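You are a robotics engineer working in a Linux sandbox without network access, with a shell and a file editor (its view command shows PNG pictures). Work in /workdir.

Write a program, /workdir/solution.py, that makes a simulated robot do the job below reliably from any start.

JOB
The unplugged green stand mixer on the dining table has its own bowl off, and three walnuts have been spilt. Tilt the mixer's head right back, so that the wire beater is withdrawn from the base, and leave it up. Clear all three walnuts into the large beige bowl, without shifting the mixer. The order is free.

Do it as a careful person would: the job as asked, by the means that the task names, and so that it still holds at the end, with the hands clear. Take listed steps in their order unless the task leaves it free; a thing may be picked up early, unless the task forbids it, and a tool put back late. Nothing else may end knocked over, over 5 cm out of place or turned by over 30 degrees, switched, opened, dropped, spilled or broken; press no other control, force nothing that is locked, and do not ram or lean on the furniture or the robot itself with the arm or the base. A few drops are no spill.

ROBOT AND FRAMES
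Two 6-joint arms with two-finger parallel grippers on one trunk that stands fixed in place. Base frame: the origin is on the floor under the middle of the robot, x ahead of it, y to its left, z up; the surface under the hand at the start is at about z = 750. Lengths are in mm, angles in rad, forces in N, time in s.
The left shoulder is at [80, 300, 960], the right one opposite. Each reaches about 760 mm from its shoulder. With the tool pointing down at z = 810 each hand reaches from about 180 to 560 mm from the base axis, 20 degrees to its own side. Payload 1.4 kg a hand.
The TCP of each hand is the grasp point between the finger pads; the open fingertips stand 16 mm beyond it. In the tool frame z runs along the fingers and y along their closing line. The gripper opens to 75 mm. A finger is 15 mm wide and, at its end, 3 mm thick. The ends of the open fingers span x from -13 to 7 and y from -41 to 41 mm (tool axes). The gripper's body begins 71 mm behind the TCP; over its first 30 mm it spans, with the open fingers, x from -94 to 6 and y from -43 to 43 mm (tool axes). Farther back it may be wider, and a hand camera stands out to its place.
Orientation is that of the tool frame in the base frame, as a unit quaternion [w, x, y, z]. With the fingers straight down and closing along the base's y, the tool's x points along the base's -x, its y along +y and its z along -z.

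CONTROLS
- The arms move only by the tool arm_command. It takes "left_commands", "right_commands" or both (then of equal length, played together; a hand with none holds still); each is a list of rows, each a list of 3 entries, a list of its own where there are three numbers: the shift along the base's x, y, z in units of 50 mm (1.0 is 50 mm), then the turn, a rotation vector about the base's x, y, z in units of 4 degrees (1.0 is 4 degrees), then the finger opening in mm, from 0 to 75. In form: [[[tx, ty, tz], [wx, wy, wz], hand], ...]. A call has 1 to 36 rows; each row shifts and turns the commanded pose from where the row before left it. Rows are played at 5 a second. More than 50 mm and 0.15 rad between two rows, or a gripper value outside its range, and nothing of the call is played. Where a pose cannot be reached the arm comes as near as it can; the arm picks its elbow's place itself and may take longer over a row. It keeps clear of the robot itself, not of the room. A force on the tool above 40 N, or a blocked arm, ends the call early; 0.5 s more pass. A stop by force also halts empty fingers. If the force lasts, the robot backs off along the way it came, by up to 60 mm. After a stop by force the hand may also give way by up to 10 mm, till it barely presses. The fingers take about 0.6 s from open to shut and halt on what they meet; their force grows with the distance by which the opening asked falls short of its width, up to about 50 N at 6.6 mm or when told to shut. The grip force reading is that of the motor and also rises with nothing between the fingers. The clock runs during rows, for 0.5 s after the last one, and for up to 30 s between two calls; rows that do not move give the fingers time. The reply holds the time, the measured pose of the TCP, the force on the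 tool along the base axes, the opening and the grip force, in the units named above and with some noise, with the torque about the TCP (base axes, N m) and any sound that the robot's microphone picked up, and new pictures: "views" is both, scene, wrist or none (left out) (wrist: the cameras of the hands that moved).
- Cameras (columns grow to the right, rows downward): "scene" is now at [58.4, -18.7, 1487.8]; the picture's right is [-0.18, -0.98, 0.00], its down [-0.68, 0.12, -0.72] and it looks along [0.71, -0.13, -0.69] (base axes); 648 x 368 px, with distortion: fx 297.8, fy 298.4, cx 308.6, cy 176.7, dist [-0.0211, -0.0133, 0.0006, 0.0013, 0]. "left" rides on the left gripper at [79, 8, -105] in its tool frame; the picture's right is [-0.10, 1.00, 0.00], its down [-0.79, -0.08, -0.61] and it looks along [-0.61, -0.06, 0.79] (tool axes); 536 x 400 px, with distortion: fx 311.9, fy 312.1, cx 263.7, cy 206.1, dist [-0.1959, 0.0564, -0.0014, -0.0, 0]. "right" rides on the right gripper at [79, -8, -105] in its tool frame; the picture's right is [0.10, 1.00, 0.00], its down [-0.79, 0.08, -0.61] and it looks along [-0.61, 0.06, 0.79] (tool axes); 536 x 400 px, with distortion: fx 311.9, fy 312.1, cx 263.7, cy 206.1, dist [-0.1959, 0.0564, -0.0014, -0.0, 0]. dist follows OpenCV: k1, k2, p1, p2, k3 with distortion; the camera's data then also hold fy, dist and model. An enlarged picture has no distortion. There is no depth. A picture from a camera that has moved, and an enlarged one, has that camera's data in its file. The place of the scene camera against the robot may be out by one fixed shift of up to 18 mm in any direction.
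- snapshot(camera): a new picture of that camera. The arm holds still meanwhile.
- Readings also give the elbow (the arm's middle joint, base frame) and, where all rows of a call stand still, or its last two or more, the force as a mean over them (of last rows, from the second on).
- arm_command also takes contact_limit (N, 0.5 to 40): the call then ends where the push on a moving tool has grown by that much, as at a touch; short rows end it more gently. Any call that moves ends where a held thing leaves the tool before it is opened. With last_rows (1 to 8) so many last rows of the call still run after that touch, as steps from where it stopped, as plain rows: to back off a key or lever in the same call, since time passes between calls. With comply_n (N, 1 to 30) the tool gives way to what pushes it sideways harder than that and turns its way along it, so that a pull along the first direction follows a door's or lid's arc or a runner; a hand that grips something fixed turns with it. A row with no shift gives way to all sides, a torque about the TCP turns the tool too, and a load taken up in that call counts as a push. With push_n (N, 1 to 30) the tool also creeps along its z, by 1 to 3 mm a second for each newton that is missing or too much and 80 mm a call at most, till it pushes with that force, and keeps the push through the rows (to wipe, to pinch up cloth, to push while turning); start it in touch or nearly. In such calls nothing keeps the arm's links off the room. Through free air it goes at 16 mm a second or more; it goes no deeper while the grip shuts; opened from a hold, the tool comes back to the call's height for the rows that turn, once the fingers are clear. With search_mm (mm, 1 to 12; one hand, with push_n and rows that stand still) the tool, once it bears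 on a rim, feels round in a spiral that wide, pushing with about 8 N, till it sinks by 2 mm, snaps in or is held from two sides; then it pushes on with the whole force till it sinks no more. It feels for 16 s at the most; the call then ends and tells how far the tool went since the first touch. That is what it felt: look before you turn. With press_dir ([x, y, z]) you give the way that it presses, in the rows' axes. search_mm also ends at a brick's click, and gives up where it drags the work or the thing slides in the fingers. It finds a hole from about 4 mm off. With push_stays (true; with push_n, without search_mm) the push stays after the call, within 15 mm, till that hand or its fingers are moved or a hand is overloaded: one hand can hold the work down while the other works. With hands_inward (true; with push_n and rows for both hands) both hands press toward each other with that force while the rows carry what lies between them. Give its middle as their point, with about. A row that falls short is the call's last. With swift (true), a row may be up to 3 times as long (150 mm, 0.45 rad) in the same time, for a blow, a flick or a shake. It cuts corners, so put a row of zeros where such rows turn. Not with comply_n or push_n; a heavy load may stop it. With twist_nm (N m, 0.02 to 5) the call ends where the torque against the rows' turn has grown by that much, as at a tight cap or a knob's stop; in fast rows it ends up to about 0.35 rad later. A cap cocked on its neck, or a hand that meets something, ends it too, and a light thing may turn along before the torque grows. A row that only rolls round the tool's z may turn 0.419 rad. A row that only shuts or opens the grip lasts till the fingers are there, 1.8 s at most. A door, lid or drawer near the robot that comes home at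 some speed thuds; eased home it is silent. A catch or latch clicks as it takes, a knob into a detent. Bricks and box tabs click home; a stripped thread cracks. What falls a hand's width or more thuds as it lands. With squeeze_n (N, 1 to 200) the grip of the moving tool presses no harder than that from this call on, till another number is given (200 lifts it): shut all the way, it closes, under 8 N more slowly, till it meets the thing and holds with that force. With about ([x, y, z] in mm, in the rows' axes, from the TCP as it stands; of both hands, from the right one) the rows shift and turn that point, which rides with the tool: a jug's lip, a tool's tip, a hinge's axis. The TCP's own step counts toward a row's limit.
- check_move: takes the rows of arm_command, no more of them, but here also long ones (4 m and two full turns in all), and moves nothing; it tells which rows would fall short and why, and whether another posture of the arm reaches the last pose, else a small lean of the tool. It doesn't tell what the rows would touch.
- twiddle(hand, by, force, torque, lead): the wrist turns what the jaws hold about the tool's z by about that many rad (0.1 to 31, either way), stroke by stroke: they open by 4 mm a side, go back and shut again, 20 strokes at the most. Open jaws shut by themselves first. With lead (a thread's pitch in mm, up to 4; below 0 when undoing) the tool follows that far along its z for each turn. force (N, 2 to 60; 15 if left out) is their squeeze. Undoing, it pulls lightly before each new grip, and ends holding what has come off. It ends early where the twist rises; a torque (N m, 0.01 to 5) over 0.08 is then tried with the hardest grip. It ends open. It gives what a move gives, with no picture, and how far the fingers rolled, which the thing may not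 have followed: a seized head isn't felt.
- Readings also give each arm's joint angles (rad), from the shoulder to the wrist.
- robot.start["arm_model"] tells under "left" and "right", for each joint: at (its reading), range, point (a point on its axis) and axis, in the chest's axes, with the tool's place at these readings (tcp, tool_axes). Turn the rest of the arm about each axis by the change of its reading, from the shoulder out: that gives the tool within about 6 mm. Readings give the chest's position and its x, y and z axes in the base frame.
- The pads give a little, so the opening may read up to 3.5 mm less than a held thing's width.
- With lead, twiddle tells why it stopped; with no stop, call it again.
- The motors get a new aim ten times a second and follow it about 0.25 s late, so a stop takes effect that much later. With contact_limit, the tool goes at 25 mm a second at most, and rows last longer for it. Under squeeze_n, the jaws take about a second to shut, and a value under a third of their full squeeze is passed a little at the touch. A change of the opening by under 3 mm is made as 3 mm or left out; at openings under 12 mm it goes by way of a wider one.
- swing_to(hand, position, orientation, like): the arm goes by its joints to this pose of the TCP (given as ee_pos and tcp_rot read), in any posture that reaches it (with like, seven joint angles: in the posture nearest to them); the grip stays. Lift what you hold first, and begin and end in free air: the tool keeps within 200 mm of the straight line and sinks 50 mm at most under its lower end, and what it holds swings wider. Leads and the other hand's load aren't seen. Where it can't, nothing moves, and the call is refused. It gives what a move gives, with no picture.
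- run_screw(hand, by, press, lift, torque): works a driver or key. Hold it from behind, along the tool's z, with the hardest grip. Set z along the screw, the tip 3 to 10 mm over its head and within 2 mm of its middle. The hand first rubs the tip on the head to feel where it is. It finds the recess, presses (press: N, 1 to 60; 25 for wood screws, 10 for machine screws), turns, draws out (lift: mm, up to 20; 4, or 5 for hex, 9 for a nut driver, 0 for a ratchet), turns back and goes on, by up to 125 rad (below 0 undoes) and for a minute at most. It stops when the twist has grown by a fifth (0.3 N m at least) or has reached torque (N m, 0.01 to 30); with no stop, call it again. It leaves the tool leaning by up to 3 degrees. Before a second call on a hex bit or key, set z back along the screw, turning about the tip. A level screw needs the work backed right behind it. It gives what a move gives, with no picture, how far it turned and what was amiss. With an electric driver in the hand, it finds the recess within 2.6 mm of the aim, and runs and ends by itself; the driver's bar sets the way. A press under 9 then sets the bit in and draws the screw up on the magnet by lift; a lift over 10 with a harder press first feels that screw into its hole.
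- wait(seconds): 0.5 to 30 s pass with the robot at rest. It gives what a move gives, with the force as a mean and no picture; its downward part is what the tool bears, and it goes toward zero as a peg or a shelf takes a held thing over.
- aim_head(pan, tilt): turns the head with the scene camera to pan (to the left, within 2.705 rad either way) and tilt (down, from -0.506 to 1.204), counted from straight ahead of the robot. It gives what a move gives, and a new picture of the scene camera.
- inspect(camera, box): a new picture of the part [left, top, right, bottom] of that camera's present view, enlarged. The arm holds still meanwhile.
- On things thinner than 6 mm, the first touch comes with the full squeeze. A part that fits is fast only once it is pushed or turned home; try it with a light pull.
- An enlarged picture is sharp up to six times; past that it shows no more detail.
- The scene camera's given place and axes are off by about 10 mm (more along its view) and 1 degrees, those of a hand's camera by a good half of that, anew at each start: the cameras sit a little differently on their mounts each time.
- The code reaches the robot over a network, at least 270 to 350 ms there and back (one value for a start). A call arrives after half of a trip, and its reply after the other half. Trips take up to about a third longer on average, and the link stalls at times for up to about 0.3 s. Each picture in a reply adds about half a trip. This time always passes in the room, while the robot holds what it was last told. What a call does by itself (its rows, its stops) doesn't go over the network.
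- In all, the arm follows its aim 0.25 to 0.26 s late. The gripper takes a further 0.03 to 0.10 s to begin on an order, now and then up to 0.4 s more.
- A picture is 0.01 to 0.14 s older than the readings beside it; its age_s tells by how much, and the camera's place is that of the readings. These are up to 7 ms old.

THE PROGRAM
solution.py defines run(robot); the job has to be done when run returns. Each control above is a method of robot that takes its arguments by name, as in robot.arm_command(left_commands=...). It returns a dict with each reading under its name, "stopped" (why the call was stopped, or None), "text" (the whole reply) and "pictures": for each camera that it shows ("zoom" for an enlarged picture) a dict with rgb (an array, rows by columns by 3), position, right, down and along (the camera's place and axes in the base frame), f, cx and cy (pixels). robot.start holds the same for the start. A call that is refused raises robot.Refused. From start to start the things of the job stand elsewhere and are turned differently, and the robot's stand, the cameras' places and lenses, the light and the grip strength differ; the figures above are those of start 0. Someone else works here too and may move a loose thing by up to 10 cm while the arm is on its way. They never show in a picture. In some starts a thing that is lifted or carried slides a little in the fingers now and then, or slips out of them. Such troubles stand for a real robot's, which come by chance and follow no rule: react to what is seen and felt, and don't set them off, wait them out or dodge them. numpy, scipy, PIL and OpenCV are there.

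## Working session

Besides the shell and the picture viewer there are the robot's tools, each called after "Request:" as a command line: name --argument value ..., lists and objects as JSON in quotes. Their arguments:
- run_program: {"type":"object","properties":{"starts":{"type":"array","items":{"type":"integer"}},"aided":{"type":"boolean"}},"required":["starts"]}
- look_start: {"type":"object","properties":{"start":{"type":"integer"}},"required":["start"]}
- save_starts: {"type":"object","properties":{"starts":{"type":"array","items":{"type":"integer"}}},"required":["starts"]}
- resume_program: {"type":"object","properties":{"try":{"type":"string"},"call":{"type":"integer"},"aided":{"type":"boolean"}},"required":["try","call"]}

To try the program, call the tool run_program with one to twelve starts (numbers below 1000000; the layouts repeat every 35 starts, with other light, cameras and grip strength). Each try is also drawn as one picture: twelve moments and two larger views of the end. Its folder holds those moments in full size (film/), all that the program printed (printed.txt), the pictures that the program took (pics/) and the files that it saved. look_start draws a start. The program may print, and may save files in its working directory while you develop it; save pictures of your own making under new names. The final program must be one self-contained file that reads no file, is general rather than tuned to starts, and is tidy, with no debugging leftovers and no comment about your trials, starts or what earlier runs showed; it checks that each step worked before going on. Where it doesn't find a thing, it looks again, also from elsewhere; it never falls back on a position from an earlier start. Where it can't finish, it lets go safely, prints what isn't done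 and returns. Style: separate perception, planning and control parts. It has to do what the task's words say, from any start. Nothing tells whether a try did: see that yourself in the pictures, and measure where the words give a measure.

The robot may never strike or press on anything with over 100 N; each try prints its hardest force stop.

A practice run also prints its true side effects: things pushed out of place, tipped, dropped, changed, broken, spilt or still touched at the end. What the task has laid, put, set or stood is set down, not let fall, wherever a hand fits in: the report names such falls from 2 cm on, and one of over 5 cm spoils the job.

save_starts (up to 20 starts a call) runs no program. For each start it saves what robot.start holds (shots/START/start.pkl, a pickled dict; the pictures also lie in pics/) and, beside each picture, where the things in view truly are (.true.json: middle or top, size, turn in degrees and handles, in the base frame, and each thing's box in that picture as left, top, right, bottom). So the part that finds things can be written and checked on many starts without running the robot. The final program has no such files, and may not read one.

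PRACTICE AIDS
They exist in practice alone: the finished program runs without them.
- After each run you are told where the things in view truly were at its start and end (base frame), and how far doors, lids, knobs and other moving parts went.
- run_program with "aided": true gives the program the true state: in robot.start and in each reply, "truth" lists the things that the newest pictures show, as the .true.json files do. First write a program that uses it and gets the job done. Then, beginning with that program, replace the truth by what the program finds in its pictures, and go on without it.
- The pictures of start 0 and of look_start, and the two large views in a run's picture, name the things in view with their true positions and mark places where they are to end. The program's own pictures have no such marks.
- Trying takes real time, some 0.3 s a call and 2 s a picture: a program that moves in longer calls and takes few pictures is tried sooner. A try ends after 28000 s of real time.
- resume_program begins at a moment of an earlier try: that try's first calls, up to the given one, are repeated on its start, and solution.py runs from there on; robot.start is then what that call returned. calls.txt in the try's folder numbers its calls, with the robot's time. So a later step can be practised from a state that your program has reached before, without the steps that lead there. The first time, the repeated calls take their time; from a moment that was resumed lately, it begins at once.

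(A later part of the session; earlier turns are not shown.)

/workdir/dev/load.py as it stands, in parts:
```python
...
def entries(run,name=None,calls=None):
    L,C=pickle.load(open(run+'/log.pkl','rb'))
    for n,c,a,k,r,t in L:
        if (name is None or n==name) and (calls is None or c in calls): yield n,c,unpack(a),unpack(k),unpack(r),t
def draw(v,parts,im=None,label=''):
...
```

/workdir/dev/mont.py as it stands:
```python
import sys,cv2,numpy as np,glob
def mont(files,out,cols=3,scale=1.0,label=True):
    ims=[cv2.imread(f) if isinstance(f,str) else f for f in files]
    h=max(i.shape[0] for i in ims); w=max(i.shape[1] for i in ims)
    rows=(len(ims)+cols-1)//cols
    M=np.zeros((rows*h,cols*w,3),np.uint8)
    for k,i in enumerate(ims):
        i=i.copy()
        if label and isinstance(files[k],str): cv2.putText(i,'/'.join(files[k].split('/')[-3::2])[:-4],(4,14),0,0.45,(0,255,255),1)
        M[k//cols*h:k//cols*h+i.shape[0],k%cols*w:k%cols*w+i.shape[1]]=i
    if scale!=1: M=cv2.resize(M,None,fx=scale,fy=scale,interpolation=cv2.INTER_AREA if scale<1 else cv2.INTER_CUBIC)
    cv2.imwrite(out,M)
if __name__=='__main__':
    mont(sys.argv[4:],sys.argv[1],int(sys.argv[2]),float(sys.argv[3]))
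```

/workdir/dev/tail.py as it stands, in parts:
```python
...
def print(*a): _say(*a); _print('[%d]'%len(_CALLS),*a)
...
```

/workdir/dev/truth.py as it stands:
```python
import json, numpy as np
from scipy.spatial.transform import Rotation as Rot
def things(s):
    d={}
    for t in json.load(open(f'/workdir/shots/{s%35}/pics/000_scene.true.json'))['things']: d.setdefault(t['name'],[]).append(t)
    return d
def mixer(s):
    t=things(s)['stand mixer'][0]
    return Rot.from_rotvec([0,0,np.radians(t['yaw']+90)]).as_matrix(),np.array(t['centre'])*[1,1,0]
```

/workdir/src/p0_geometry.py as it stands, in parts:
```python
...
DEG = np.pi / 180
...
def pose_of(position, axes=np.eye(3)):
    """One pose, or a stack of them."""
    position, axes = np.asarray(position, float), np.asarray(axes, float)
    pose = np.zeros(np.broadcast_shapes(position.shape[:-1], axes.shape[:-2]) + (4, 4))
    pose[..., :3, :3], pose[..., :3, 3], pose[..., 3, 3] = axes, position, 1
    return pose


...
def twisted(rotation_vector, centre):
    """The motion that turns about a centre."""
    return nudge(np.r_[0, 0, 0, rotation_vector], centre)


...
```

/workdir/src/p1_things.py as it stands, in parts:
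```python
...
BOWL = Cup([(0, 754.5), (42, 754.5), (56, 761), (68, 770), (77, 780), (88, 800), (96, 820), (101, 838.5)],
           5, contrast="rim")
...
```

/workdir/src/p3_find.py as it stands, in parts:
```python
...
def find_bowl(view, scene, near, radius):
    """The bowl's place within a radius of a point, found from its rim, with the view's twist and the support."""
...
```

View /tmp/m.png

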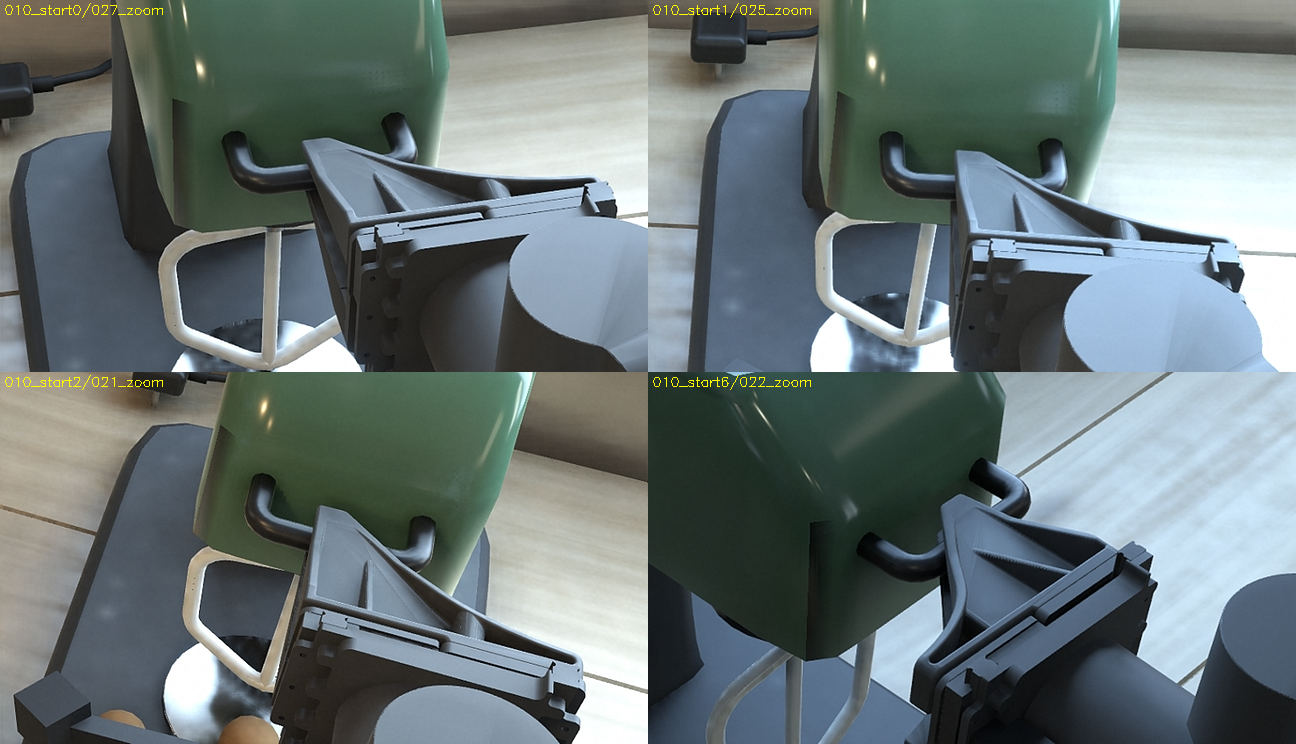

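View /tmp/m2.png

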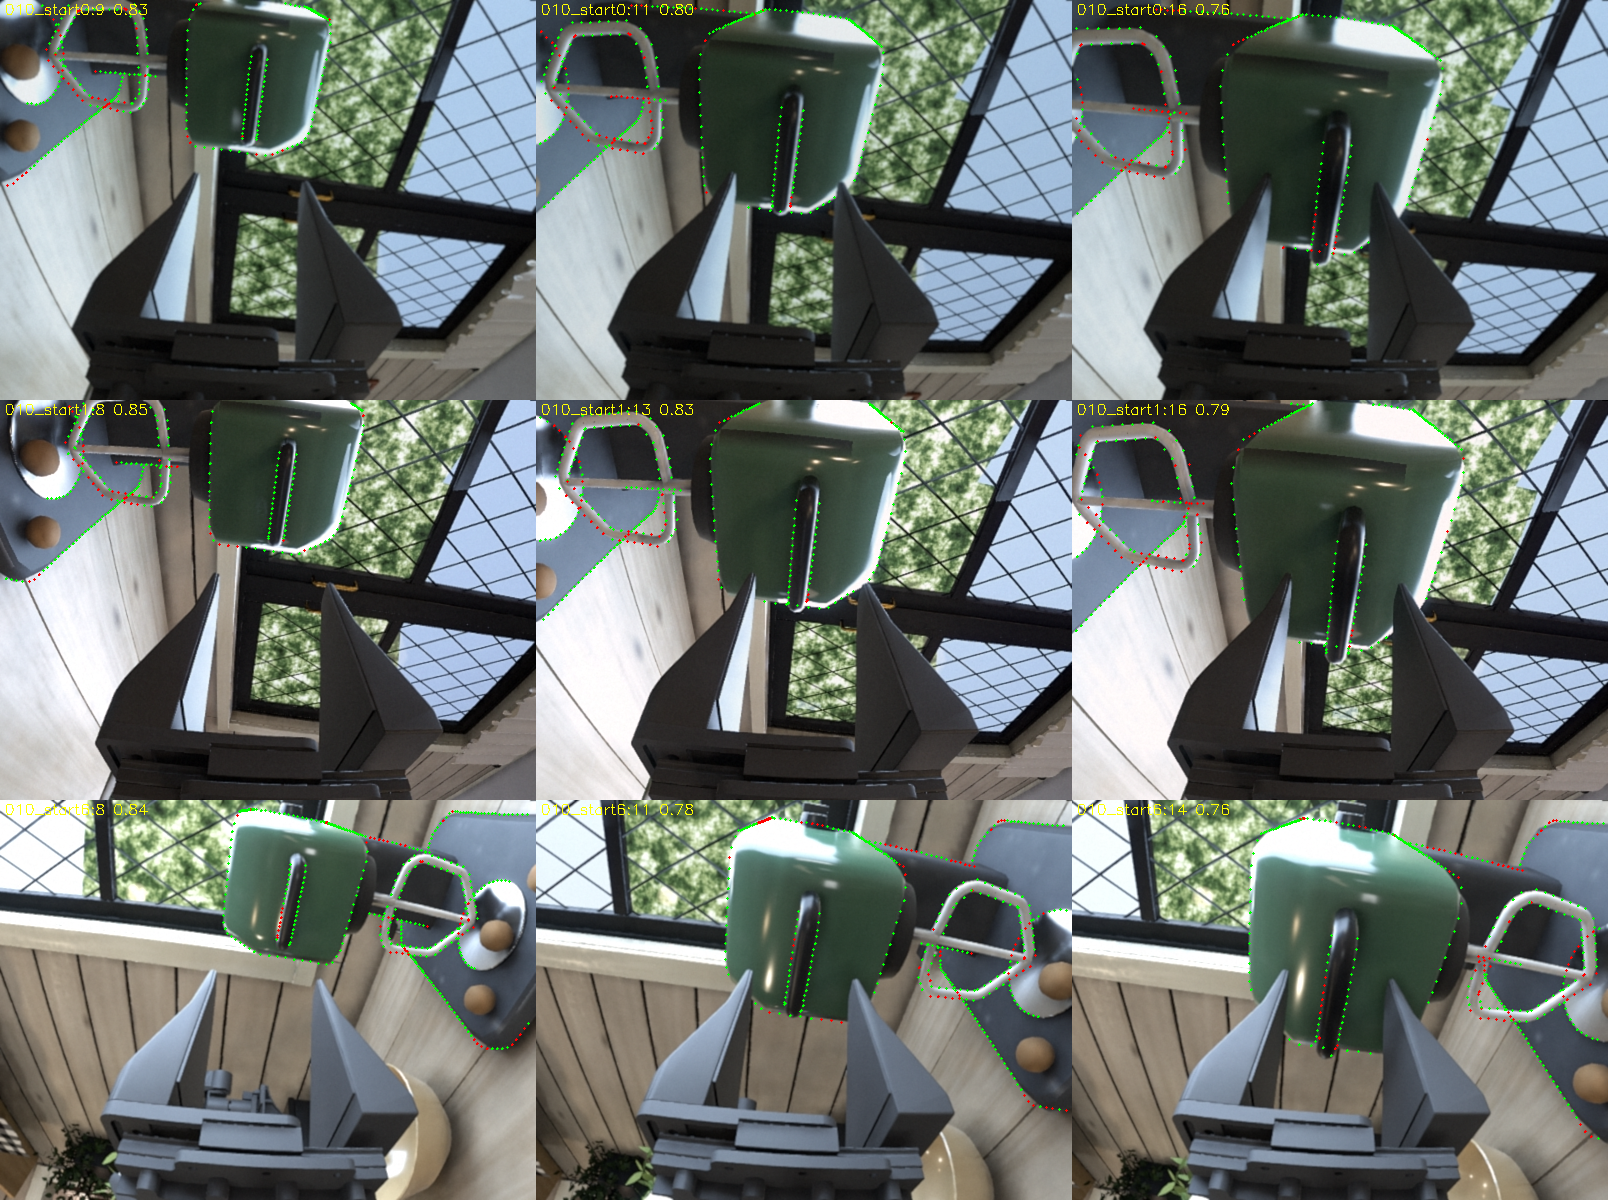

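Request:
run_program --starts '[9,18,28,29]' --aided true

```text
start 9: the program ran to its end; ended at 366 s after 168 calls; force stops 0; side effects: none; picture: runs/011_start9/film.png
truly, at the start (base frame, mm): stand mixer head middle [693.0, -13.0, 1036.0], turned to -0.0 degrees (shut 0.0, open 50.0); walnut middle [643.0, -163.0, 800.0], turned 45.0 degrees; batter bowl middle [354.0, 60.0, 796.0], turned 9.0 degrees; walnut middle [544.0, -64.0, 800.0], turned 45.0 degrees; walnut middle [608.0, -99.0, 806.0], turned 45.0 degrees; stand mixer beater middle [636.0, -71.0, 881.0], turned to 0.0 degrees (shut 0.0, open 180.0); stand mixer plug middle [757.0, 219.0, 771.0], turned 45.0 degrees; stand mixer middle [686.0, -21.0, 862.0], turned -45.0 degrees
truly, at the end (base frame, mm): stand mixer head middle [754.0, 47.0, 1112.0], turned to 49.9 degrees (shut 0.0, open 50.0); walnut middle [335.0, 47.0, 771.0], turned 46.0 degrees; batter bowl middle [354.0, 60.0, 796.0], turned 9.0 degrees; walnut middle [365.0, 77.0, 773.0], turned 51.0 degrees; walnut middle [374.0, 25.0, 773.0], turned 102.0 degrees; black box lid middle [78.0, 729.0, 870.0], turned -45.0 degrees; black wooden box middle [78.0, 729.0, 806.0], turned -45.0 degrees
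truly, parts that move: stand mixer head turns from 0 (shut) to 50 (open) degrees: -0 at the start, -0 to 50 on the way, 49.9 at the end; stand mixer beater turns from 0 (shut) to 180 (open) degrees: 0 at the start, 0 to 0.1 on the way, 0.1 at the end; stand mixer speed dial turns from 0 (shut) to 120 (open) degrees: 0 at the start, 0 to 0 on the way, 0 at the end
[24] Setback: the right arm was stopped: stopped in row 6 (right hand): the arm was blocked; the commanded pose is now the measured one.
[168] Done: the head is right back and the walnuts are in the bowl.
[168] time 363.2 cpu 52

start 18: the program ran to its end; ended at 411 s after 192 calls; force stops 0; side effects: none; picture: runs/011_start18/film.png
truly, at the start (base frame, mm): stand mixer head middle [729.0, 93.0, 1036.0], turned to -0.0 degrees (shut 0.0, open 50.0); walnut middle [679.0, -57.0, 800.0], turned 45.0 degrees; batter bowl middle [491.0, 218.0, 796.0], turned 139.0 degrees; walnut middle [580.0, 42.0, 800.0], turned 45.0 degrees; walnut middle [643.0, 7.0, 806.0], turned 45.0 degrees; stand mixer beater middle [672.0, 35.0, 881.0], turned to 0.0 degrees (shut 0.0, open 180.0); stand mixer middle [721.0, 85.0, 862.0], turned -45.0 degrees; stand mixer plug middle [792.0, 325.0, 771.0], turned 45.0 degrees
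truly, at the end (base frame, mm): stand mixer head middle [789.0, 153.0, 1112.0], turned to 49.9 degrees (shut 0.0, open 50.0); walnut middle [468.0, 228.0, 771.0], turned 48.0 degrees; batter bowl middle [491.0, 218.0, 796.0], turned 139.0 degrees; walnut middle [507.0, 225.0, 771.0], turned 14.0 degrees; walnut middle [491.0, 181.0, 771.0], turned 163.0 degrees; iron teapot lid middle [128.0, 764.0, 962.0], turned -45.0 degrees; iron teapot middle [117.0, 776.0, 953.0], turned 135.0 degrees
truly, parts that move: stand mixer head turns from 0 (shut) to 50 (open) degrees: -0 at the start, -0 to 50 on the way, 49.9 at the end; stand mixer beater turns from 0 (shut) to 180 (open) degrees: 0 at the start, 0 to 0.1 on the way, 0.1 at the end
[50]    left hand out of reach, approached as far as the arm can: row 1 (row 1: the arm can't take that pose from this posture; short by 0.0 mm and 0.07 rad)
[86] Setback: the hand's camera does not find the walnut where it was.
[118] Setback: the hand's camera does not find the walnut where it was.
[125] Setback: the hand's camera does not find the walnut where it was.
[192] Done: the head is right back and the walnuts are in the bowl.
[192] time 411.3 cpu 70

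start 28: the program ran to its end; ended at 338 s after 158 calls; force stops 0; side effects: none; picture: runs/011_start28/film.png
truly, at the start (base frame, mm): stand mixer head middle [731.0, -50.0, 1036.0], turned to -0.0 degrees (shut 0.0, open 50.0); walnut middle [590.0, -120.0, 800.0], turned 0.0 degrees; batter bowl middle [513.0, 271.0, 796.0], turned 140.0 degrees; walnut middle [590.0, 20.0, 800.0], turned 0.0 degrees; walnut middle [610.0, -50.0, 806.0], turned 0.0 degrees; stand mixer beater middle [650.0, -50.0, 881.0], turned to 0.0 degrees (shut 0.0, open 180.0); stand mixer middle [720.0, -50.0, 862.0], turned -90.0 degrees
truly, at the end (base frame, mm): stand mixer head middle [816.0, -50.0, 1112.0], turned to 49.9 degrees (shut 0.0, open 50.0); walnut middle [490.0, 274.0, 771.0], turned 37.0 degrees; batter bowl middle [513.0, 271.0, 796.0], turned 140.0 degrees; walnut middle [524.0, 276.0, 772.0], turned 39.0 degrees; walnut middle [513.0, 240.0, 773.0], turned 161.0 degrees
truly, parts that move: stand mixer head turns from 0 (shut) to 50 (open) degrees: -0 at the start, -0 to 50 on the way, 49.9 at the end; stand mixer beater turns from 0 (shut) to 180 (open) degrees: 0 at the start, 0 to 0.1 on the way, 0.1 at the end; stand mixer speed dial turns from 0 (shut) to 120 (open) degrees: 0 at the start, 0 to 0 on the way, 0 at the end
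[54] Setback: the hand's camera does not find the walnut where it was.
[117] Setback: the hand's camera does not find the walnut where it was.
[124] Setback: the hand's camera does not find the walnut where it was.
[158] Done: the head is right back and the walnuts are in the bowl.
[158] time 335.7 cpu 64

start 29: the program ran to its end; ended at 546 s after 254 calls; force stops 1, the hardest at 40 N; side effects: walnut was let fall 3 cm into its place; walnut was let fall 2 cm into its place; picture: runs/011_start29/film.png
truly, at the start (base frame, mm): stand mixer head middle [623.0, -128.0, 1036.0], turned to -0.0 degrees (shut 0.0, open 50.0); walnut middle [474.0, -78.0, 800.0], turned -45.0 degrees; batter bowl middle [697.0, 178.0, 796.0], turned 29.0 degrees; walnut middle [573.0, 21.0, 800.0], turned -45.0 degrees; walnut middle [537.0, -42.0, 806.0], turned -45.0 degrees; stand mixer speed dial middle [624.0, -232.0, 1038.0], turned to 0.0 degrees (shut 0.0, open 120.0); stand mixer beater middle [566.0, -71.0, 881.0], turned to 0.0 degrees (shut 0.0, open 180.0); stand mixer middle [615.0, -120.0, 862.0], turned -135.0 degrees; stand mixer cord middle [799.0, -273.0, 761.0]
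truly, at the end (base frame, mm): stand mixer head middle [683.0, -188.0, 1112.0], turned to 49.9 degrees (shut 0.0, open 50.0); walnut middle [682.0, 180.0, 771.0], turned -13.0 degrees; batter bowl middle [697.0, 178.0, 796.0], turned 29.0 degrees; walnut middle [712.0, 208.0, 773.0], turned -64.0 degrees; walnut middle [713.0, 140.0, 773.0], turned 2.0 degrees; stand mixer speed dial middle [667.0, -275.0, 1056.0], turned to 0.0 degrees (shut 0.0, open 120.0); stand mixer middle [615.0, -120.0, 862.0], turned -135.0 degrees
truly, parts that move: stand mixer head turns from 0 (shut) to 50 (open) degrees: -0 at the start, -0 to 50 on the way, 49.9 at the end; stand mixer speed dial turns from 0 (shut) to 120 (open) degrees: 0 at the start, 0 to 0 on the way, 0 at the end; stand mixer beater turns from 0 (shut) to 180 (open) degrees: 0 at the start, 0 to 0.1 on the way, 0.1 at the end
[123] Setback: the hand cannot reach into the bowl.
[145] Setback: the hand cannot reach into the bowl.
[171] Setback: the hand cannot reach into the bowl.
[195] Setback: the left arm was stopped: stopped in row 4 (left hand): the force on the tool passed its limit at 40 N (the readings are from after the stop); the commanded pose is now the measured one.
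[220] Setback: the hand cannot reach into the bowl.
[254] Done: the head is right back and the walnuts are in the bowl.
[254] time 543.6 cpu 71
```

```bash
cd /workdir; sed -n 1,36p runs/011_start9/log.txt | cut -c1-200; echo ------; grep -v "from .* push" runs/011_start18/log.txt | cut -c1-170 | grep -v "fit_mixer\|find_bowl \|drop_off" | sed -n 7,60p; echo -----;  grep -v "from .* push" runs/011_start28/log.txt | cut -c1-170 | grep -B5 Setback
```

```text
mounts [(array([-1.3,  0.1,  5. ]), 0.98), (array([-3.2,  3.4,  5.8]), 0.96)]
  [4] fit_mixer [682.8 -16.3   0. ] yaw 45.3 tilt 0.1 sup 0.79 [('r head', -0.0)]
  [4] find_bowl [348.   63.6   0.3] tw [ 0. -0.] sup 1.00 err [-6.  4.  0.]
  [5] find_bowl [346.5  63.2   2.3] tw [ 0. -0.] sup 1.00 err [-7.  3.  2.]
  [5] find_walnuts  (3)
  [6] find_walnuts [ 640. -158.  800.] e[-3.  5. -0.] [541. -60. 800.] e[-3.  4. -0.] (3)
  plan_lift right [-90.    0.3   3.3 -14.4] -0 3 merit -0.7
  [8] align* shift [-3.1 -3.7  9.8] turn [ 1.5 -1.   0.5] sup 0.84
  [11] align* shift [-1.3 -1.5 -0.2] turn [ 0.7 -0.2 -0.3] sup 0.77
  [14] align* shift [-0.3  0.6  0.4] turn [ 0.2 -0.   0. ] sup 0.73
   [17] right open 0 width 10.8 force 28.8 tcp [ 561.9 -141.5 1049.6]
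   [19] from 0.1 push 7.7 rad 1.9 w 10.8
   [20] from 0.6 push 9.7 rad 0.4 w 10.8
   [21] from 0.9 push 10.4 rad 1.8 w 10.8
   [22] from 1.1 push 12.4 rad 2.3 w 10.8
   [23] from 1.4 push 14.5 rad 0.2 w 10.8
Setback: the right arm was stopped: stopped in row 6 (right hand): the arm was blocked; the commanded pose is now the measured one.
   [25] right open 26 width 25.9 force 0.0 tcp [ 562.5 -141.  1055.4]
  [29] fit_mixer [678.1 -20.9   0. ] yaw 45.3 tilt 0.2 sup 0.81 [('r head', 0.0)]
  [29] find_bowl [343.4  59.    0.3] tw [ 0. -0.] sup 1.00 err [-11.  -1.   0.]
  [30] find_bowl [342.2  58.7   2.4] tw [ 0. -0.] sup 0.96 err [-12.  -1.   2.]
  [30] find_walnuts  (3)
  [31] find_walnuts [ 636. -163.  800.] e[-7.  0. -0.] [536. -65. 800.] e[-8. -1. -0.] (3)
  plan_lift right [ 90.  -11.7   0.5 -15. ] 0 3 merit -2.2
  [33] align* shift [-4.6  0.8 12.5] turn [ 1.1 -1.4  0.2] sup 0.80
  [36] align* shift [ 2.3 -2.5  1. ] turn [ 0.6 -0.1  0.4] sup 0.77
  [39] align* shift [0.5 0.9 0.3] turn [ 0.4 -0.1  0.1] sup 0.67
   [40] right open 0 width 10.8 force 30.6 tcp [ 555.9 -139.1 1050.6]
   [42] from 0.2 push 6.0 rad 6.1 w 10.8
   [43] from 0.6 push 7.9 rad 7.3 w 10.8
   [44] from 0.9 push 11.6 rad 6.1 w 10.8
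   [45] from 1.1 push 12.7 rad 7.0 w 10.8
   [46] from 1.6 push 14.4 rad 7.2 w 10.8
   [47] from 2.1 push 12.3 rad 1.6 w 10.8
   [48] from 5.7 push 10.7 rad -0.7 w 10.8
   [49] from 10.1 push 11.2 rad 0.1 w 10.8
------
  [16] align* shift [ 0.1  0.7 -1.5] turn [ 0.2  0.1 -0.3] sup 0.81
   [21] left open 0 width 11.0 force 24.5 tcp [ 602.4  -29.4 1041.2]
   left hand out of reach, approached as far as the arm can: row 1 (row 1: the arm can't take that pose from this posture; short by 0.0 mm and 0.07 rad)
   [50] left open 26 width 25.9 force 0.0 tcp [ 705.7   74.5 1248.6]
  [55] find_walnuts  (3)
  [56] find_walnuts [683. -53. 800.] e[ 4.  4. -0.] [585.  47. 800.] e[ 5.  5. -0.] (3)
  plan_clearing left [585.1  47.1 799.5] [-15.  34.   0.] merit -2.1 (3s)
  [58] find_walnuts* [581.  42. 799.] e[ 1.  0. -1.] (3)
  [61] find_walnuts* [582.  41. 798.] e[ 2. -1. -2.] (3)
  [66] find_walnuts* [583.  42. 797.] e[ 3. -0. -3.] (3)
   [71] left open 0 width 32.6 force 14.6 tcp [578.9  40.7 802.1]
  [75] find_bowl* [490.9 221.5  -0.8] tw [-1.2  0.8] sup 1.00 err [-0.  3. -1.]
  [75] find_walnuts*  (3)
   [78] left open 46 width 45.5 force 0.0 tcp [477.3 225.6 784. ]
  [83] find_walnuts [485. 232. 772.] e[ 7.  6. -1.] (3)
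  [84] find_walnuts [683. -53. 800.] e[ 4.  4. -0.] [649.  11. 805.] e[ 6.  4. -1.] [533.  48. 765.] e[-110.   41.  -41.] (3)
  plan_clearing left [533.5  48.  764.5] [30. 40.  0.] merit -3.5 (4s)
  [86] find_walnuts*  (3)
Setback: the hand's camera does not find the walnut where it was.
  [90] find_walnuts [485. 232. 773.] e[7. 6. 0.] (3)
  [91] find_walnuts [683. -53. 800.] e[ 4.  4. -0.] [648.  11. 805.] e[ 5.  4. -1.] [532.  48. 765.] e[-111.   41.  -41.] (3)
  plan_clearing left [648.5  11.2 805. ] [-1. 52. -0.] merit -4.4 (4s)
  [93] find_walnuts* [649.   6. 803.] e[ 6. -1. -3.] (3)
  [95] find_walnuts* [652.   7. 803.] e[ 9.  0. -3.] (3)
  [98] find_walnuts* [652.   8. 805.] e[ 9.  1. -1.] (3)
   [103] left open 0 width 32.8 force 15.0 tcp [642.8   4.4 806.1]
  [107] find_bowl* [490.7 220.6  -1.8] tw [-1.4  0.3] sup 1.00 err [-0.  3. -2.]
  [107] find_walnuts* [478. 227. 769.] e[-0.  1. -4.] (3)
   [110] left open 46 width 45.7 force 0.1 tcp [511.1 217.5 782.2]
  [115] find_walnuts [514. 230. 772.] e[7. 5. 1.] (3)
  [116] find_walnuts [683. -53. 800.] e[ 4.  4. -0.] [532.  49. 764.] e[  25. -176.   -7.] (3)
  plan_clearing left [532.3  49.  764.5] [11. 25.  0.] merit -6.3 (5s)
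  [118] find_walnuts*  (3)
Setback: the hand's camera does not find the walnut where it was.
  [122] find_walnuts [513. 230. 772.] e[6. 5. 1.] [475. 234. 772.] e[7. 6. 1.] (3)
  [123] find_walnuts [683. -53. 800.] e[ 4.  4. -0.] [530.  44. 764.] e[  23. -181.   -7.] (3)
  plan_clearing left [529.7  43.9 764.5] [-4. 25.  0.] merit -5.3 (4s)
  [125] find_walnuts*  (3)
Setback: the hand's camera does not find the walnut where it was.
  [129] find_walnuts [513. 230. 773.] e[6. 5. 2.] [473. 233. 773.] e[5. 5. 2.] (3)
  [130] find_walnuts [683. -53. 800.] e[ 4.  4. -0.] (3)
  plan_clearing right [683.3 -53.  799.5] [22. 55.  0.] merit -3.1 (3s)
  plan_clearing right [582.5  50.  799.5] [34. 47. -0.] merit -5.0 (3s)
  [132] find_walnuts* [684. -46. 814.] e[ 5. 11. 14.] (3)
  [137] find_walnuts* [686. -48. 812.] e[ 7.  9. 12.] (3)
  [141] find_walnuts* [683. -51. 811.] e[ 4.  6. 11.] (3)
   [146] right open 0 width 32.8 force 15.4 tcp [675.2 -54.  812.9]
   [153] right open 46 width 45.7 force 0.0 tcp [578.2  50.2 814.9]
  [158] find_walnuts [513. 230. 772.] e[6. 5. 1.] [474. 234. 772.] e[6. 6. 1.] (3)
  [159] find_walnuts [586.  43. 800.] e[ 6.  4. -0.] (3)
  plan_clearing left [585.5  43.5 799.5] [-16.  35.   0.] merit -1.8 (3s)
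  [161] find_walnuts* [581.  35. 798.] e[ 1. -4. -2.] (3)
  [166] find_walnuts* [583.  37. 798.] e[ 3. -2. -2.] (3)
  [171] find_walnuts* [583.  39. 798.] e[ 3. -0. -2.] (3)
-----
  [51] find_walnuts  (3)
  [52] find_walnuts [603. -52. 805.] e[-7. -2. -1.] [ 583. -124.  800.] e[-7. -4. -0.] [583.  17. 800.] e[-7. -3. -0.] [542.  46. 765.] e[-48.  26. -35.] (3)
  plan_drop_off left [493.2 273.  779.1] [-4.  7.  3.] merit -3.2 (1s)
  plan_clearing left [542.4  45.9 764.5] [-24.  25.   0.] merit -0.1 (5s)
  [54] find_walnuts*  (3)
Setback: the hand's camera does not find the walnut where it was.
--
  [114] find_walnuts [516. 274. 770.] e[-8. -2. -2.] [481. 272. 770.] e[-9. -2. -1.] (3)
  [115] find_walnuts [ 583. -124.  800.] e[-7. -4. -0.] [542.  46. 765.] e[-48. 166. -35.] (3)
  plan_drop_off left [507.1 237.6 777.6] [168.   1.  72.] merit -7.2 (1s)
  plan_clearing left [542.5  45.9 764.5] [-26.  41.   0.] merit -2.3 (3s)
  [117] find_walnuts*  (3)
Setback: the hand's camera does not find the walnut where it was.
--
  [121] find_walnuts [517. 274. 770.] e[-7. -2. -2.] [484. 272. 770.] e[-6. -2. -1.] (3)
  [122] find_walnuts [ 583. -124.  800.] e[-7. -4. -0.] [542.  46. 765.] e[-48. 166. -35.] (3)
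  plan_drop_off left [509.3 238.  783.4] [175.   1.  77.] merit -6.5 (1s)
  plan_clearing left [542.4  46.1 764.5] [-17.  25.  -0.] merit -3.2 (3s)
  [124] find_walnuts*  (3)
Setback: the hand's camera does not find the walnut where it was.
```

```bash
cd /workdir; grep -v "from .* push" runs/011_start29/log.txt | cut -c1-170 | grep -v "fit_mixer"
```

```text
mounts [(array([ 2.6,  0.9, -0.1]), 0.98), (array([1., 1., 1.]), 0.96)]
  [4] find_bowl [700.6 174.3  -0.3] tw [-0.  0.] sup 1.00 err [ 4. -4. -0.]
  [5] find_bowl [699.5 172.4  -0.4] tw [-0.  0.] sup 0.97 err [ 2. -6. -0.]
  [5] find_walnuts  (3)
  [6] find_walnuts [473. -82. 800.] e[-1. -4. -0.] [573.  16. 800.] e[ 0. -5. -0.] [537. -48. 805.] e[ 0. -6. -1.] (3)
  plan_lift left [ 90.   -0.3   2.2 -14.2] -0 3 merit -1.5
  [8] align* shift [-5.   3.5 10. ] turn [-2.6 -0.1 -0.3] sup 0.87
  [13] align* shift [0.5 1.2 0.5] turn [-0.2  0.  -0. ] sup 0.80
  [16] align* shift [0.  0.3 0.1] turn [-0. -0.  0.] sup 0.77
   [17] left open 0 width 10.9 force 25.1 tcp [ 494.9    0.3 1046.3]
   [58] left open 26 width 26.4 force 0.0 tcp [ 604.3 -105.2 1259.5]
  [62] find_bowl [697.4 179.3  -0.4] tw [-0.  0.] sup 1.00 err [ 0.  1. -0.]
  [63] find_bowl [695.2 177.   -0.4] tw [-0.  0.] sup 0.95 err [-2. -1. -0.]
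  [63] find_walnuts  (3)
  [64] find_walnuts [469. -78. 800.] e[-5.  0. -0.] [569.  20. 800.] e[-4. -1. -0.] [533. -43. 805.] e[-4. -1. -1.] (3)
  plan_drop_off left [683.1 168.8 781.4] [ -5.  41. -10.] merit -11.0 (1s)
  plan_clearing left [468.7 -77.8 799.6] [-42.  37.   0.] merit -1.1 (3s)
  [66] find_walnuts* [473. -84. 808.] e[-1. -6.  8.] (3)
  [68] find_walnuts* [472. -84. 808.] e[-2. -6.  8.] (3)
  [72] find_walnuts* [472. -85. 806.] e[-2. -7.  6.] (3)
   [74] left open 0 width 33.0 force 14.7 tcp [467.4 -81.  809.9]
  plan_drop_off left [678.7 175.2 777.2] [-13.  39.  -5.] merit -10.7 (0s)
  [78] find_bowl* [700.6 180.2   4.2] tw [-1.9 -1.3] sup 0.96 err [4. 2. 4.]
  [78] find_walnuts*  (3)
  plan_drop_off left [685.1 178.4 783.9] [-13.  39.  -5.] merit -11.2 (1s)
   [82] left open 46 width 45.9 force 0.0 tcp [681.1 180.2 787.8]
  [86] find_bowl [697.4 179.5  -0.4] tw [-0.  0.] sup 1.00 err [ 0.  2. -0.]
  [87] find_bowl [695.4 177.   -0.5] tw [-0.  0.] sup 0.93 err [-2. -1. -1.]
  [87] find_walnuts [681. 177. 772.] e[-3. -3.  1.] (3)
  [88] find_walnuts [569.  20. 800.] e[-4. -1. -0.] [533. -43. 805.] e[-4. -1. -1.] (3)
  plan_drop_off left [683.2 169.8 812.7] [-15.  45.  -4.] merit -15.4 (1s)
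  plan_clearing left [568.8  20.  799.7] [-46.  34.   0.] merit -1.3 (2s)
  [90] find_walnuts* [571.  16. 808.] e[-2. -5.  8.] (3)
  [92] find_walnuts* [571.  16. 806.] e[-2. -5.  6.] (3)
  [94] find_walnuts* [572.  16. 805.] e[-1. -5.  5.] (3)
   [96] left open 0 width 33.0 force 14.4 tcp [570.7  17.4 807.8]
  plan_drop_off left [689.3 175.2 811.8] [-14.  45.  -3.] merit -15.8 (1s)
  [100] find_bowl* [700.3 180.3   4.8] tw [-1.9 -1.4] sup 0.94 err [3. 2. 5.]
  [100] find_walnuts*  (3)
  plan_drop_off left [690.6 176.8 817.2] [-14.  45.  -3.] merit -15.6 (1s)
   [103] left open 46 width 45.9 force 0.0 tcp [685.6 180.  821.4]
  [107] find_bowl [697.9 179.4  -0.4] tw [-0.  0.] sup 1.00 err [ 1.  1. -0.]
  [108] find_bowl [695.5 177.   -0.5] tw [0. 0.] sup 0.91 err [-1. -1. -1.]
  [108] find_walnuts [710. 205. 771.] e[-2. -3. -2.] [679. 176. 772.] e[-4. -4.  1.] (3)
  [109] find_walnuts [533. -43. 805.] e[-4. -1. -1.] (3)
  plan_drop_off left [681.8 169.3 813.1] [-15.  45.  -4.] merit -15.5 (0s)
  plan_clearing left [532.8 -43.  805.1] [-36.  54.  -0.] merit -2.6 (1s)
  [111] find_walnuts* [533. -49. 815.] e[-4. -7.  9.] (3)
  [113] find_walnuts* [534. -48. 814.] e[-3. -6.  8.] (3)
  [116] find_walnuts* [538. -49. 813.] e[ 1. -7.  7.] (3)
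   [119] left open 0 width 32.7 force 15.1 tcp [533.2 -46.  815.1]
  plan_drop_off left [683.2 168.  812.8] [-13.  45.  -6.] merit -15.4 (0s)
  [123] find_bowl* [734.9 159.6   3.4] tw [1. 1.] sup 0.59 err [ 38. -18.   3.]
  [123] find_walnuts*  (3)
Setback: the hand cannot reach into the bowl.
   [127] left open 46 width 45.5 force 0.0 tcp [533.4 -46.5 815.2]
  [131] find_bowl [697.9 179.4  -0.4] tw [-0.  0.] sup 1.00 err [ 1.  1. -0.]
  [132] find_bowl [695.5 177.   -0.6] tw [0. 0.] sup 0.93 err [-1. -1. -1.]
  [132] find_walnuts [710. 205. 771.] e[-2. -3. -2.] [679. 176. 771.] e[-4. -4.  0.] (3)
  [133] find_walnuts [533. -43. 805.] e[-4. -1. -1.] (3)
  plan_drop_off left [681.8 169.3 813. ] [-15.  45.  -4.] merit -15.5 (1s)
  plan_clearing left [532.7 -42.8 805.1] [-35.  54.   0.] merit -2.6 (1s)
  [135] find_walnuts* [534. -49. 815.] e[-3. -7.  9.] (3)
  [137] find_walnuts* [535. -49. 814.] e[-2. -7.  8.] (3)
  [139] find_walnuts* [538. -50. 813.] e[ 1. -8.  7.] (3)
   [141] left open 0 width 32.7 force 15.2 tcp [533.8 -48.4 815.2]
  plan_drop_off left [683.2 168.  812.7] [-13.  45.  -6.] merit -15.4 (1s)
  [145] find_bowl* [734.4 158.5   3.3] tw [1.1 0.9] sup 0.57 err [ 37. -20.   3.]
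  [145] find_walnuts*  (3)
Setback: the hand cannot reach into the bowl.
   [149] left open 46 width 45.5 force 0.0 tcp [533.  -47.4 815.8]
  [153] find_bowl [697.9 179.3  -0.4] tw [-0.  0.] sup 0.99 err [ 1.  1. -0.]
  [154] find_bowl [695.5 177.   -0.5] tw [0. 0.] sup 0.92 err [-1. -1. -1.]
  [154] find_walnuts [710. 205. 771.] e[-2. -3. -2.] [679. 176. 772.] e[-4. -4.  1.] (3)
  [155] find_walnuts [530. -44. 805.] e[-5. -1. -1.] (3)
  plan_drop_off left [681.7 169.3 813.1] [-15.  45.  -4.] merit -15.5 (1s)
  plan_clearing left [530.3 -44.  805.1] [-36.  54.  -0.] merit -2.5 (1s)
  [157] find_walnuts* [532. -50. 815.] e[-3. -7.  9.] (3)
  [161] find_walnuts* [532. -50. 813.] e[-3. -7.  7.] (3)
  [164] find_walnuts* [537. -50. 813.] e[ 2. -7.  7.] (3)
   [167] left open 0 width 32.7 force 15.1 tcp [532.9 -47.  815. ]
  plan_drop_off left [683.2 168.  812.8] [-13.  45.  -6.] merit -15.4 (1s)
  [171] find_bowl* [736.  159.6   2.7] tw [0.6 0.7] sup 0.56 err [ 39. -18.   3.]
  [171] find_walnuts*  (3)
Setback: the hand cannot reach into the bowl.
   [175] left open 46 width 45.5 force 0.1 tcp [531.4 -47.5 815.4]
  [179] find_bowl [697.8 179.5  -0.4] tw [-0.  0.] sup 0.99 err [ 1.  1. -0.]
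  [180] find_bowl [695.5 177.   -0.6] tw [0. 0.] sup 0.92 err [-1. -1. -1.]
  [180] find_walnuts [710. 205. 771.] e[-2. -3. -2.] [679. 176. 771.] e[-4. -4.  0.] (3)
  [181] find_walnuts [530. -44. 805.] e[-4. -1. -1.] (3)
  plan_drop_off left [681.8 169.3 813. ] [-15.  45.  -4.] merit -15.5 (1s)
  plan_clearing left [529.9 -43.6 805.1] [-36.  54.   0.] merit -2.5 (1s)
  [183] find_walnuts* [532. -50. 815.] e[-2. -7.  9.] (3)
  [188] find_walnuts* [531. -49. 814.] e[-3. -6.  8.] (3)
  [193] find_walnuts* [537. -52. 812.] e[ 3. -9.  6.] (3)
Setback: the left arm was stopped: stopped in row 4 (left hand): the force on the tool passed its limit at 40 N (the readings are from after the stop); the commanded pose
  [199] find_bowl [697.8 179.4  -0.4] tw [-0.  0.] sup 1.00 err [ 1.  1. -0.]
  [200] find_bowl [695.5 177.   -0.6] tw [0. 0.] sup 0.90 err [-2. -1. -1.]
  [200] find_walnuts [710. 205. 771.] e[-2. -3. -2.] [679. 176. 771.] e[-4. -4.  0.] (3)
  [201] find_walnuts [530. -44. 805.] e[-4. -1. -1.] (3)
  plan_drop_off left [681.7 169.3 813. ] [-15.  45.  -4.] merit -15.5 (0s)
  plan_clearing left [529.9 -43.6 805.1] [-8. 50. -0.] merit -3.1 (1s)
  [203] find_walnuts* [530. -51. 813.] e[-4. -8.  7.] (3)
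  [207] find_walnuts* [535. -47. 812.] e[ 1. -4.  6.] (3)
  [212] find_walnuts* [535. -47. 811.] e[ 1. -4.  5.] (3)
   [216] left open 0 width 33.0 force 14.9 tcp [528.1 -46.2 813.1]
  plan_drop_off left [685.6 167.1 812.1] [-17.  45.  -6.] merit -15.5 (0s)
  [220] find_bowl* [727.1 152.2   0.4] tw [ 1.9 -0.8] sup 0.61 err [ 30. -26.   0.]
  [220] find_walnuts*  (3)
Setback: the hand cannot reach into the bowl.
   [224] left open 46 width 45.9 force 0.0 tcp [530.  -48.1 814.5]
  [228] find_bowl [697.8 179.4  -0.4] tw [-0.  0.] sup 0.99 err [ 1.  1. -0.]
  [229] find_bowl [695.5 177.   -0.5] tw [0. 0.] sup 0.94 err [-2. -1. -0.]
  [229] find_walnuts [710. 205. 771.] e[-2. -3. -2.] [679. 176. 772.] e[-4. -4.  1.] (3)
  [230] find_walnuts [530. -44. 805.] e[-4. -0. -1.] (3)
  plan_drop_off left [681.7 169.3 813.1] [-15.  45.  -4.] merit -15.5 (0s)
  plan_clearing left [529.6 -44.2 805.1] [-9. 50.  0.] merit -3.1 (1s)
  [232] find_walnuts* [531. -52. 813.] e[-3. -8.  7.] (3)
  [237] find_walnuts* [534. -48. 812.] e[ 0. -4.  6.] (3)
  [240] find_walnuts* [534. -47. 811.] e[ 0. -3.  5.] (3)
   [241] left open 0 width 33.0 force 14.4 tcp [530.  -48.3 813.7]
  plan_drop_off left [686.4 168.4 812.2] [-10.  45.  -7.] merit -15.5 (0s)
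  [245] find_bowl* [715.  165.8   0.9] tw [ 0.3 -1.4] sup 0.62 err [ 18. -12.   1.]
  [245] find_walnuts* [715. 204. 775.] e[ 3. -4.  2.] [688. 176. 773.] e[ 5. -4.  2.] (3)
  plan_drop_off left [707.1 158.2 803.7] [-10.  45.  -7.] merit -16.8 (1s)
   [248] left open 46 width 45.9 force 0.2 tcp [701.6 159.  806.2]
  [252] find_bowl [698.2 179.5  -0.4] tw [-0.  0.] sup 1.00 err [ 1.  2. -0.]
  [253] find_bowl [695.5 177.   -0.5] tw [0. 0.] sup 0.91 err [-1. -1. -1.]
  [253] find_walnuts [710. 205. 771.] e[-2. -3. -2.] [707. 136. 775.] e[-6. -4.  2.] [678. 177. 771.] e[-4. -3.  0.] (3)
  [254] find_walnuts  (3)
Done: the head is right back and the walnuts are in the bowl.
time 543.6 cpu 71
```

```bash
cd /workdir; cat > dev/showbowl.py <<'E'
exec(open('/workdir/dev/load.py').read())
ims=[]
for spec in sys.argv[2:]:
    run,calls=spec.split(':'); calls=list(map(int,calls.split(',')))
    for n,c,a,k,r,t in entries('/workdir/runs/'+run,'find_bowl',calls):
        v=a[0]; p,tw,s=find_bowl(*a,**k); tr=[x['centre'] for x in t or [] if x['name']=='batter bowl']
        ims.append(draw(v,[(BOWL,twisted(tw,v.pivot)@pose_of(p))],label=f'{run}:{c} {s:.2f}'))
        print(run,c,p,tw/DEG,round(s,2),tr,'eye',v.eye)
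cols=3
while len(ims)%cols: ims.append(ims[0]*0)
cv2.imwrite(sys.argv[1],np.vstack([np.hstack(ims[i:i+cols]) for i in range(0,len(ims),cols)]))
E
python3 dev/showbowl.py /tmp/m.png 011_start29:78,100,123,171,220,245
python3 - <<'E'
import pickle,numpy as np
np.set_printoptions(suppress=True,precision=1,linewidth=200)
L,C=pickle.load(open('/workdir/runs/011_start29/log.pkl','rb'))
for i in range(183,197):
    c,a,r=C[i]; print(i+1,c,r.get('left_ee_pos'),r.get('left_contact_force'),r.get('left_grip_width'),r.get('left_finger_force'),(r.get('stopped') or '')[:50])
L,C=pickle.load(open('/workdir/runs/011_start9/log.pkl','rb'))
print(C[23][2]['text'])
E
grep -n "" runs/011_start9/calls.txt | sed -n 22,26p | cut -c1-400
```

```text
011_start29 78 [700.6 180.2   4.2] [-1.9 -1.3  0. ] 0.96 [[697.0, 178.0, 796.0]] eye [518.3 210.9 933.1]
011_start29 100 [700.3 180.3   4.8] [-1.9 -1.4  0. ] 0.94 [[697.0, 178.0, 796.0]] eye [506.1 226.6 918.4]
011_start29 123 [734.9 159.6   3.4] [1. 1. 0.] 0.59 [[697.0, 178.0, 796.0]] eye [530.2 203.3 916.8]
011_start29 171 [736.  159.6   2.7] [0.6 0.7 0. ] 0.56 [[697.0, 178.0, 796.0]] eye [529.7 202.8 917.6]
011_start29 220 [727.1 152.2   0.4] [ 1.9 -0.8  0. ] 0.61 [[697.0, 178.0, 796.0]] eye [531.4 209.4 919.7]
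011_start29 245 [715.  165.8   0.9] [ 0.3 -1.4  0. ] 0.62 [[697.0, 178.0, 796.0]] eye [528.4 190.6 919.9]
184 arm_command [514.8, -37.0, 841.3] [-3.5, 4.2, 1.7] 61.7 0.0 
185 arm_command [515.2, -38.1, 841.8] [-0.8, 1.4, 1.6] 61.7 0.0 
186 arm_command [514.7, -38.0, 840.7] [-0.3, 1.3, 1.5] 61.7 0.0 
187 arm_command [513.8, -36.8, 838.4] [-0.1, 0.1, 1.1] 61.7 0.1 
188 snapshot None None None None 
189 arm_command [519.8, -41.6, 813.0] [-6.6, 5.7, 3.9] 61.7 0.1 
190 arm_command [520.8, -42.3, 813.0] [-9.4, 7.7, 5.6] 61.7 0.1 
191 arm_command [520.9, -42.8, 813.0] [-12.0, 9.6, 7.2] 61.7 0.1 
192 arm_command [521.5, -42.7, 812.9] [-11.4, 9.0, 10.7] 61.4 0.0 
193 snapshot None None None None 
194 arm_command [522.4, -43.6, 811.9] [-19.4, 16.0, 15.8] 61.4 0.0 
195 arm_command [517.6, -41.8, 811.0] [-0.3, -0.3, 1.9] 61.7 0.1 stopped in row 4 (left hand): the force on the too
196 arm_command [492.8, -14.0, 856.6] [0.9, -1.6, -0.4] 61.7 0.1 
197 arm_command [319.4, 429.9, 936.5] [-5.5, -4.2, -2.9] 74.6 0.0 
time: 56.1
left_ee_pos: [319.9, 429.6, 927.8]
left_tcp_rot: [-0.004, -0.218, 0.976, 0.001]
left_contact_force: [0.7, -0.8, -0.5]
left_mean force: [1.71, 0.65, -0.06]
left_torque: [0.0, -0.03, 0.0]
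left_grip_width: 75.1
left_finger_force: 0.0
left_joint angles: [-0.457, 0.262, 0.0, 1.738, 1.148, 1.574, -0.017]
left_elbow: [139.1, 339.0, 1215.1]
right_ee_pos: [562.3, -141.2, 1051.7]
right_tcp_rot: [-0.632, 0.675, -0.281, 0.256]
right_contact_force: [-4.1, -1.7, -1.0]
right_mean force: [-2.95, -2.99, -14.07]
right_torque: [-0.16, -0.32, -0.1]
right_grip_width: 11.1
right_finger_force: 29.1
right_joint angles: [0.199, 0.239, 0.0, 2.19, -0.777, 0.981, -1.606]
right_elbow: [140.9, -284.0, 1216.0]
right joints allow a turn about the tool's z of: [3.665, -0.349]
chest position: [-0.2, 0.1, 960.1]
chest axes: [[1.0, 0.0, 0.0001], [0.0, 1.0, 0.0001], [-0.0001, -0.0001, 1.0]]
head pan, tilt: [0.0, 0.894]
stops so far: 1
stopped in row 6 (right hand): the arm was blocked; the commanded pose is now the measured one
22:22 51.4 s arm_command
23:23 53.5 s arm_command
24:24 56.1 s arm_command
25:25 58.0 s arm_command
26:26 60.5 s arm_command
```

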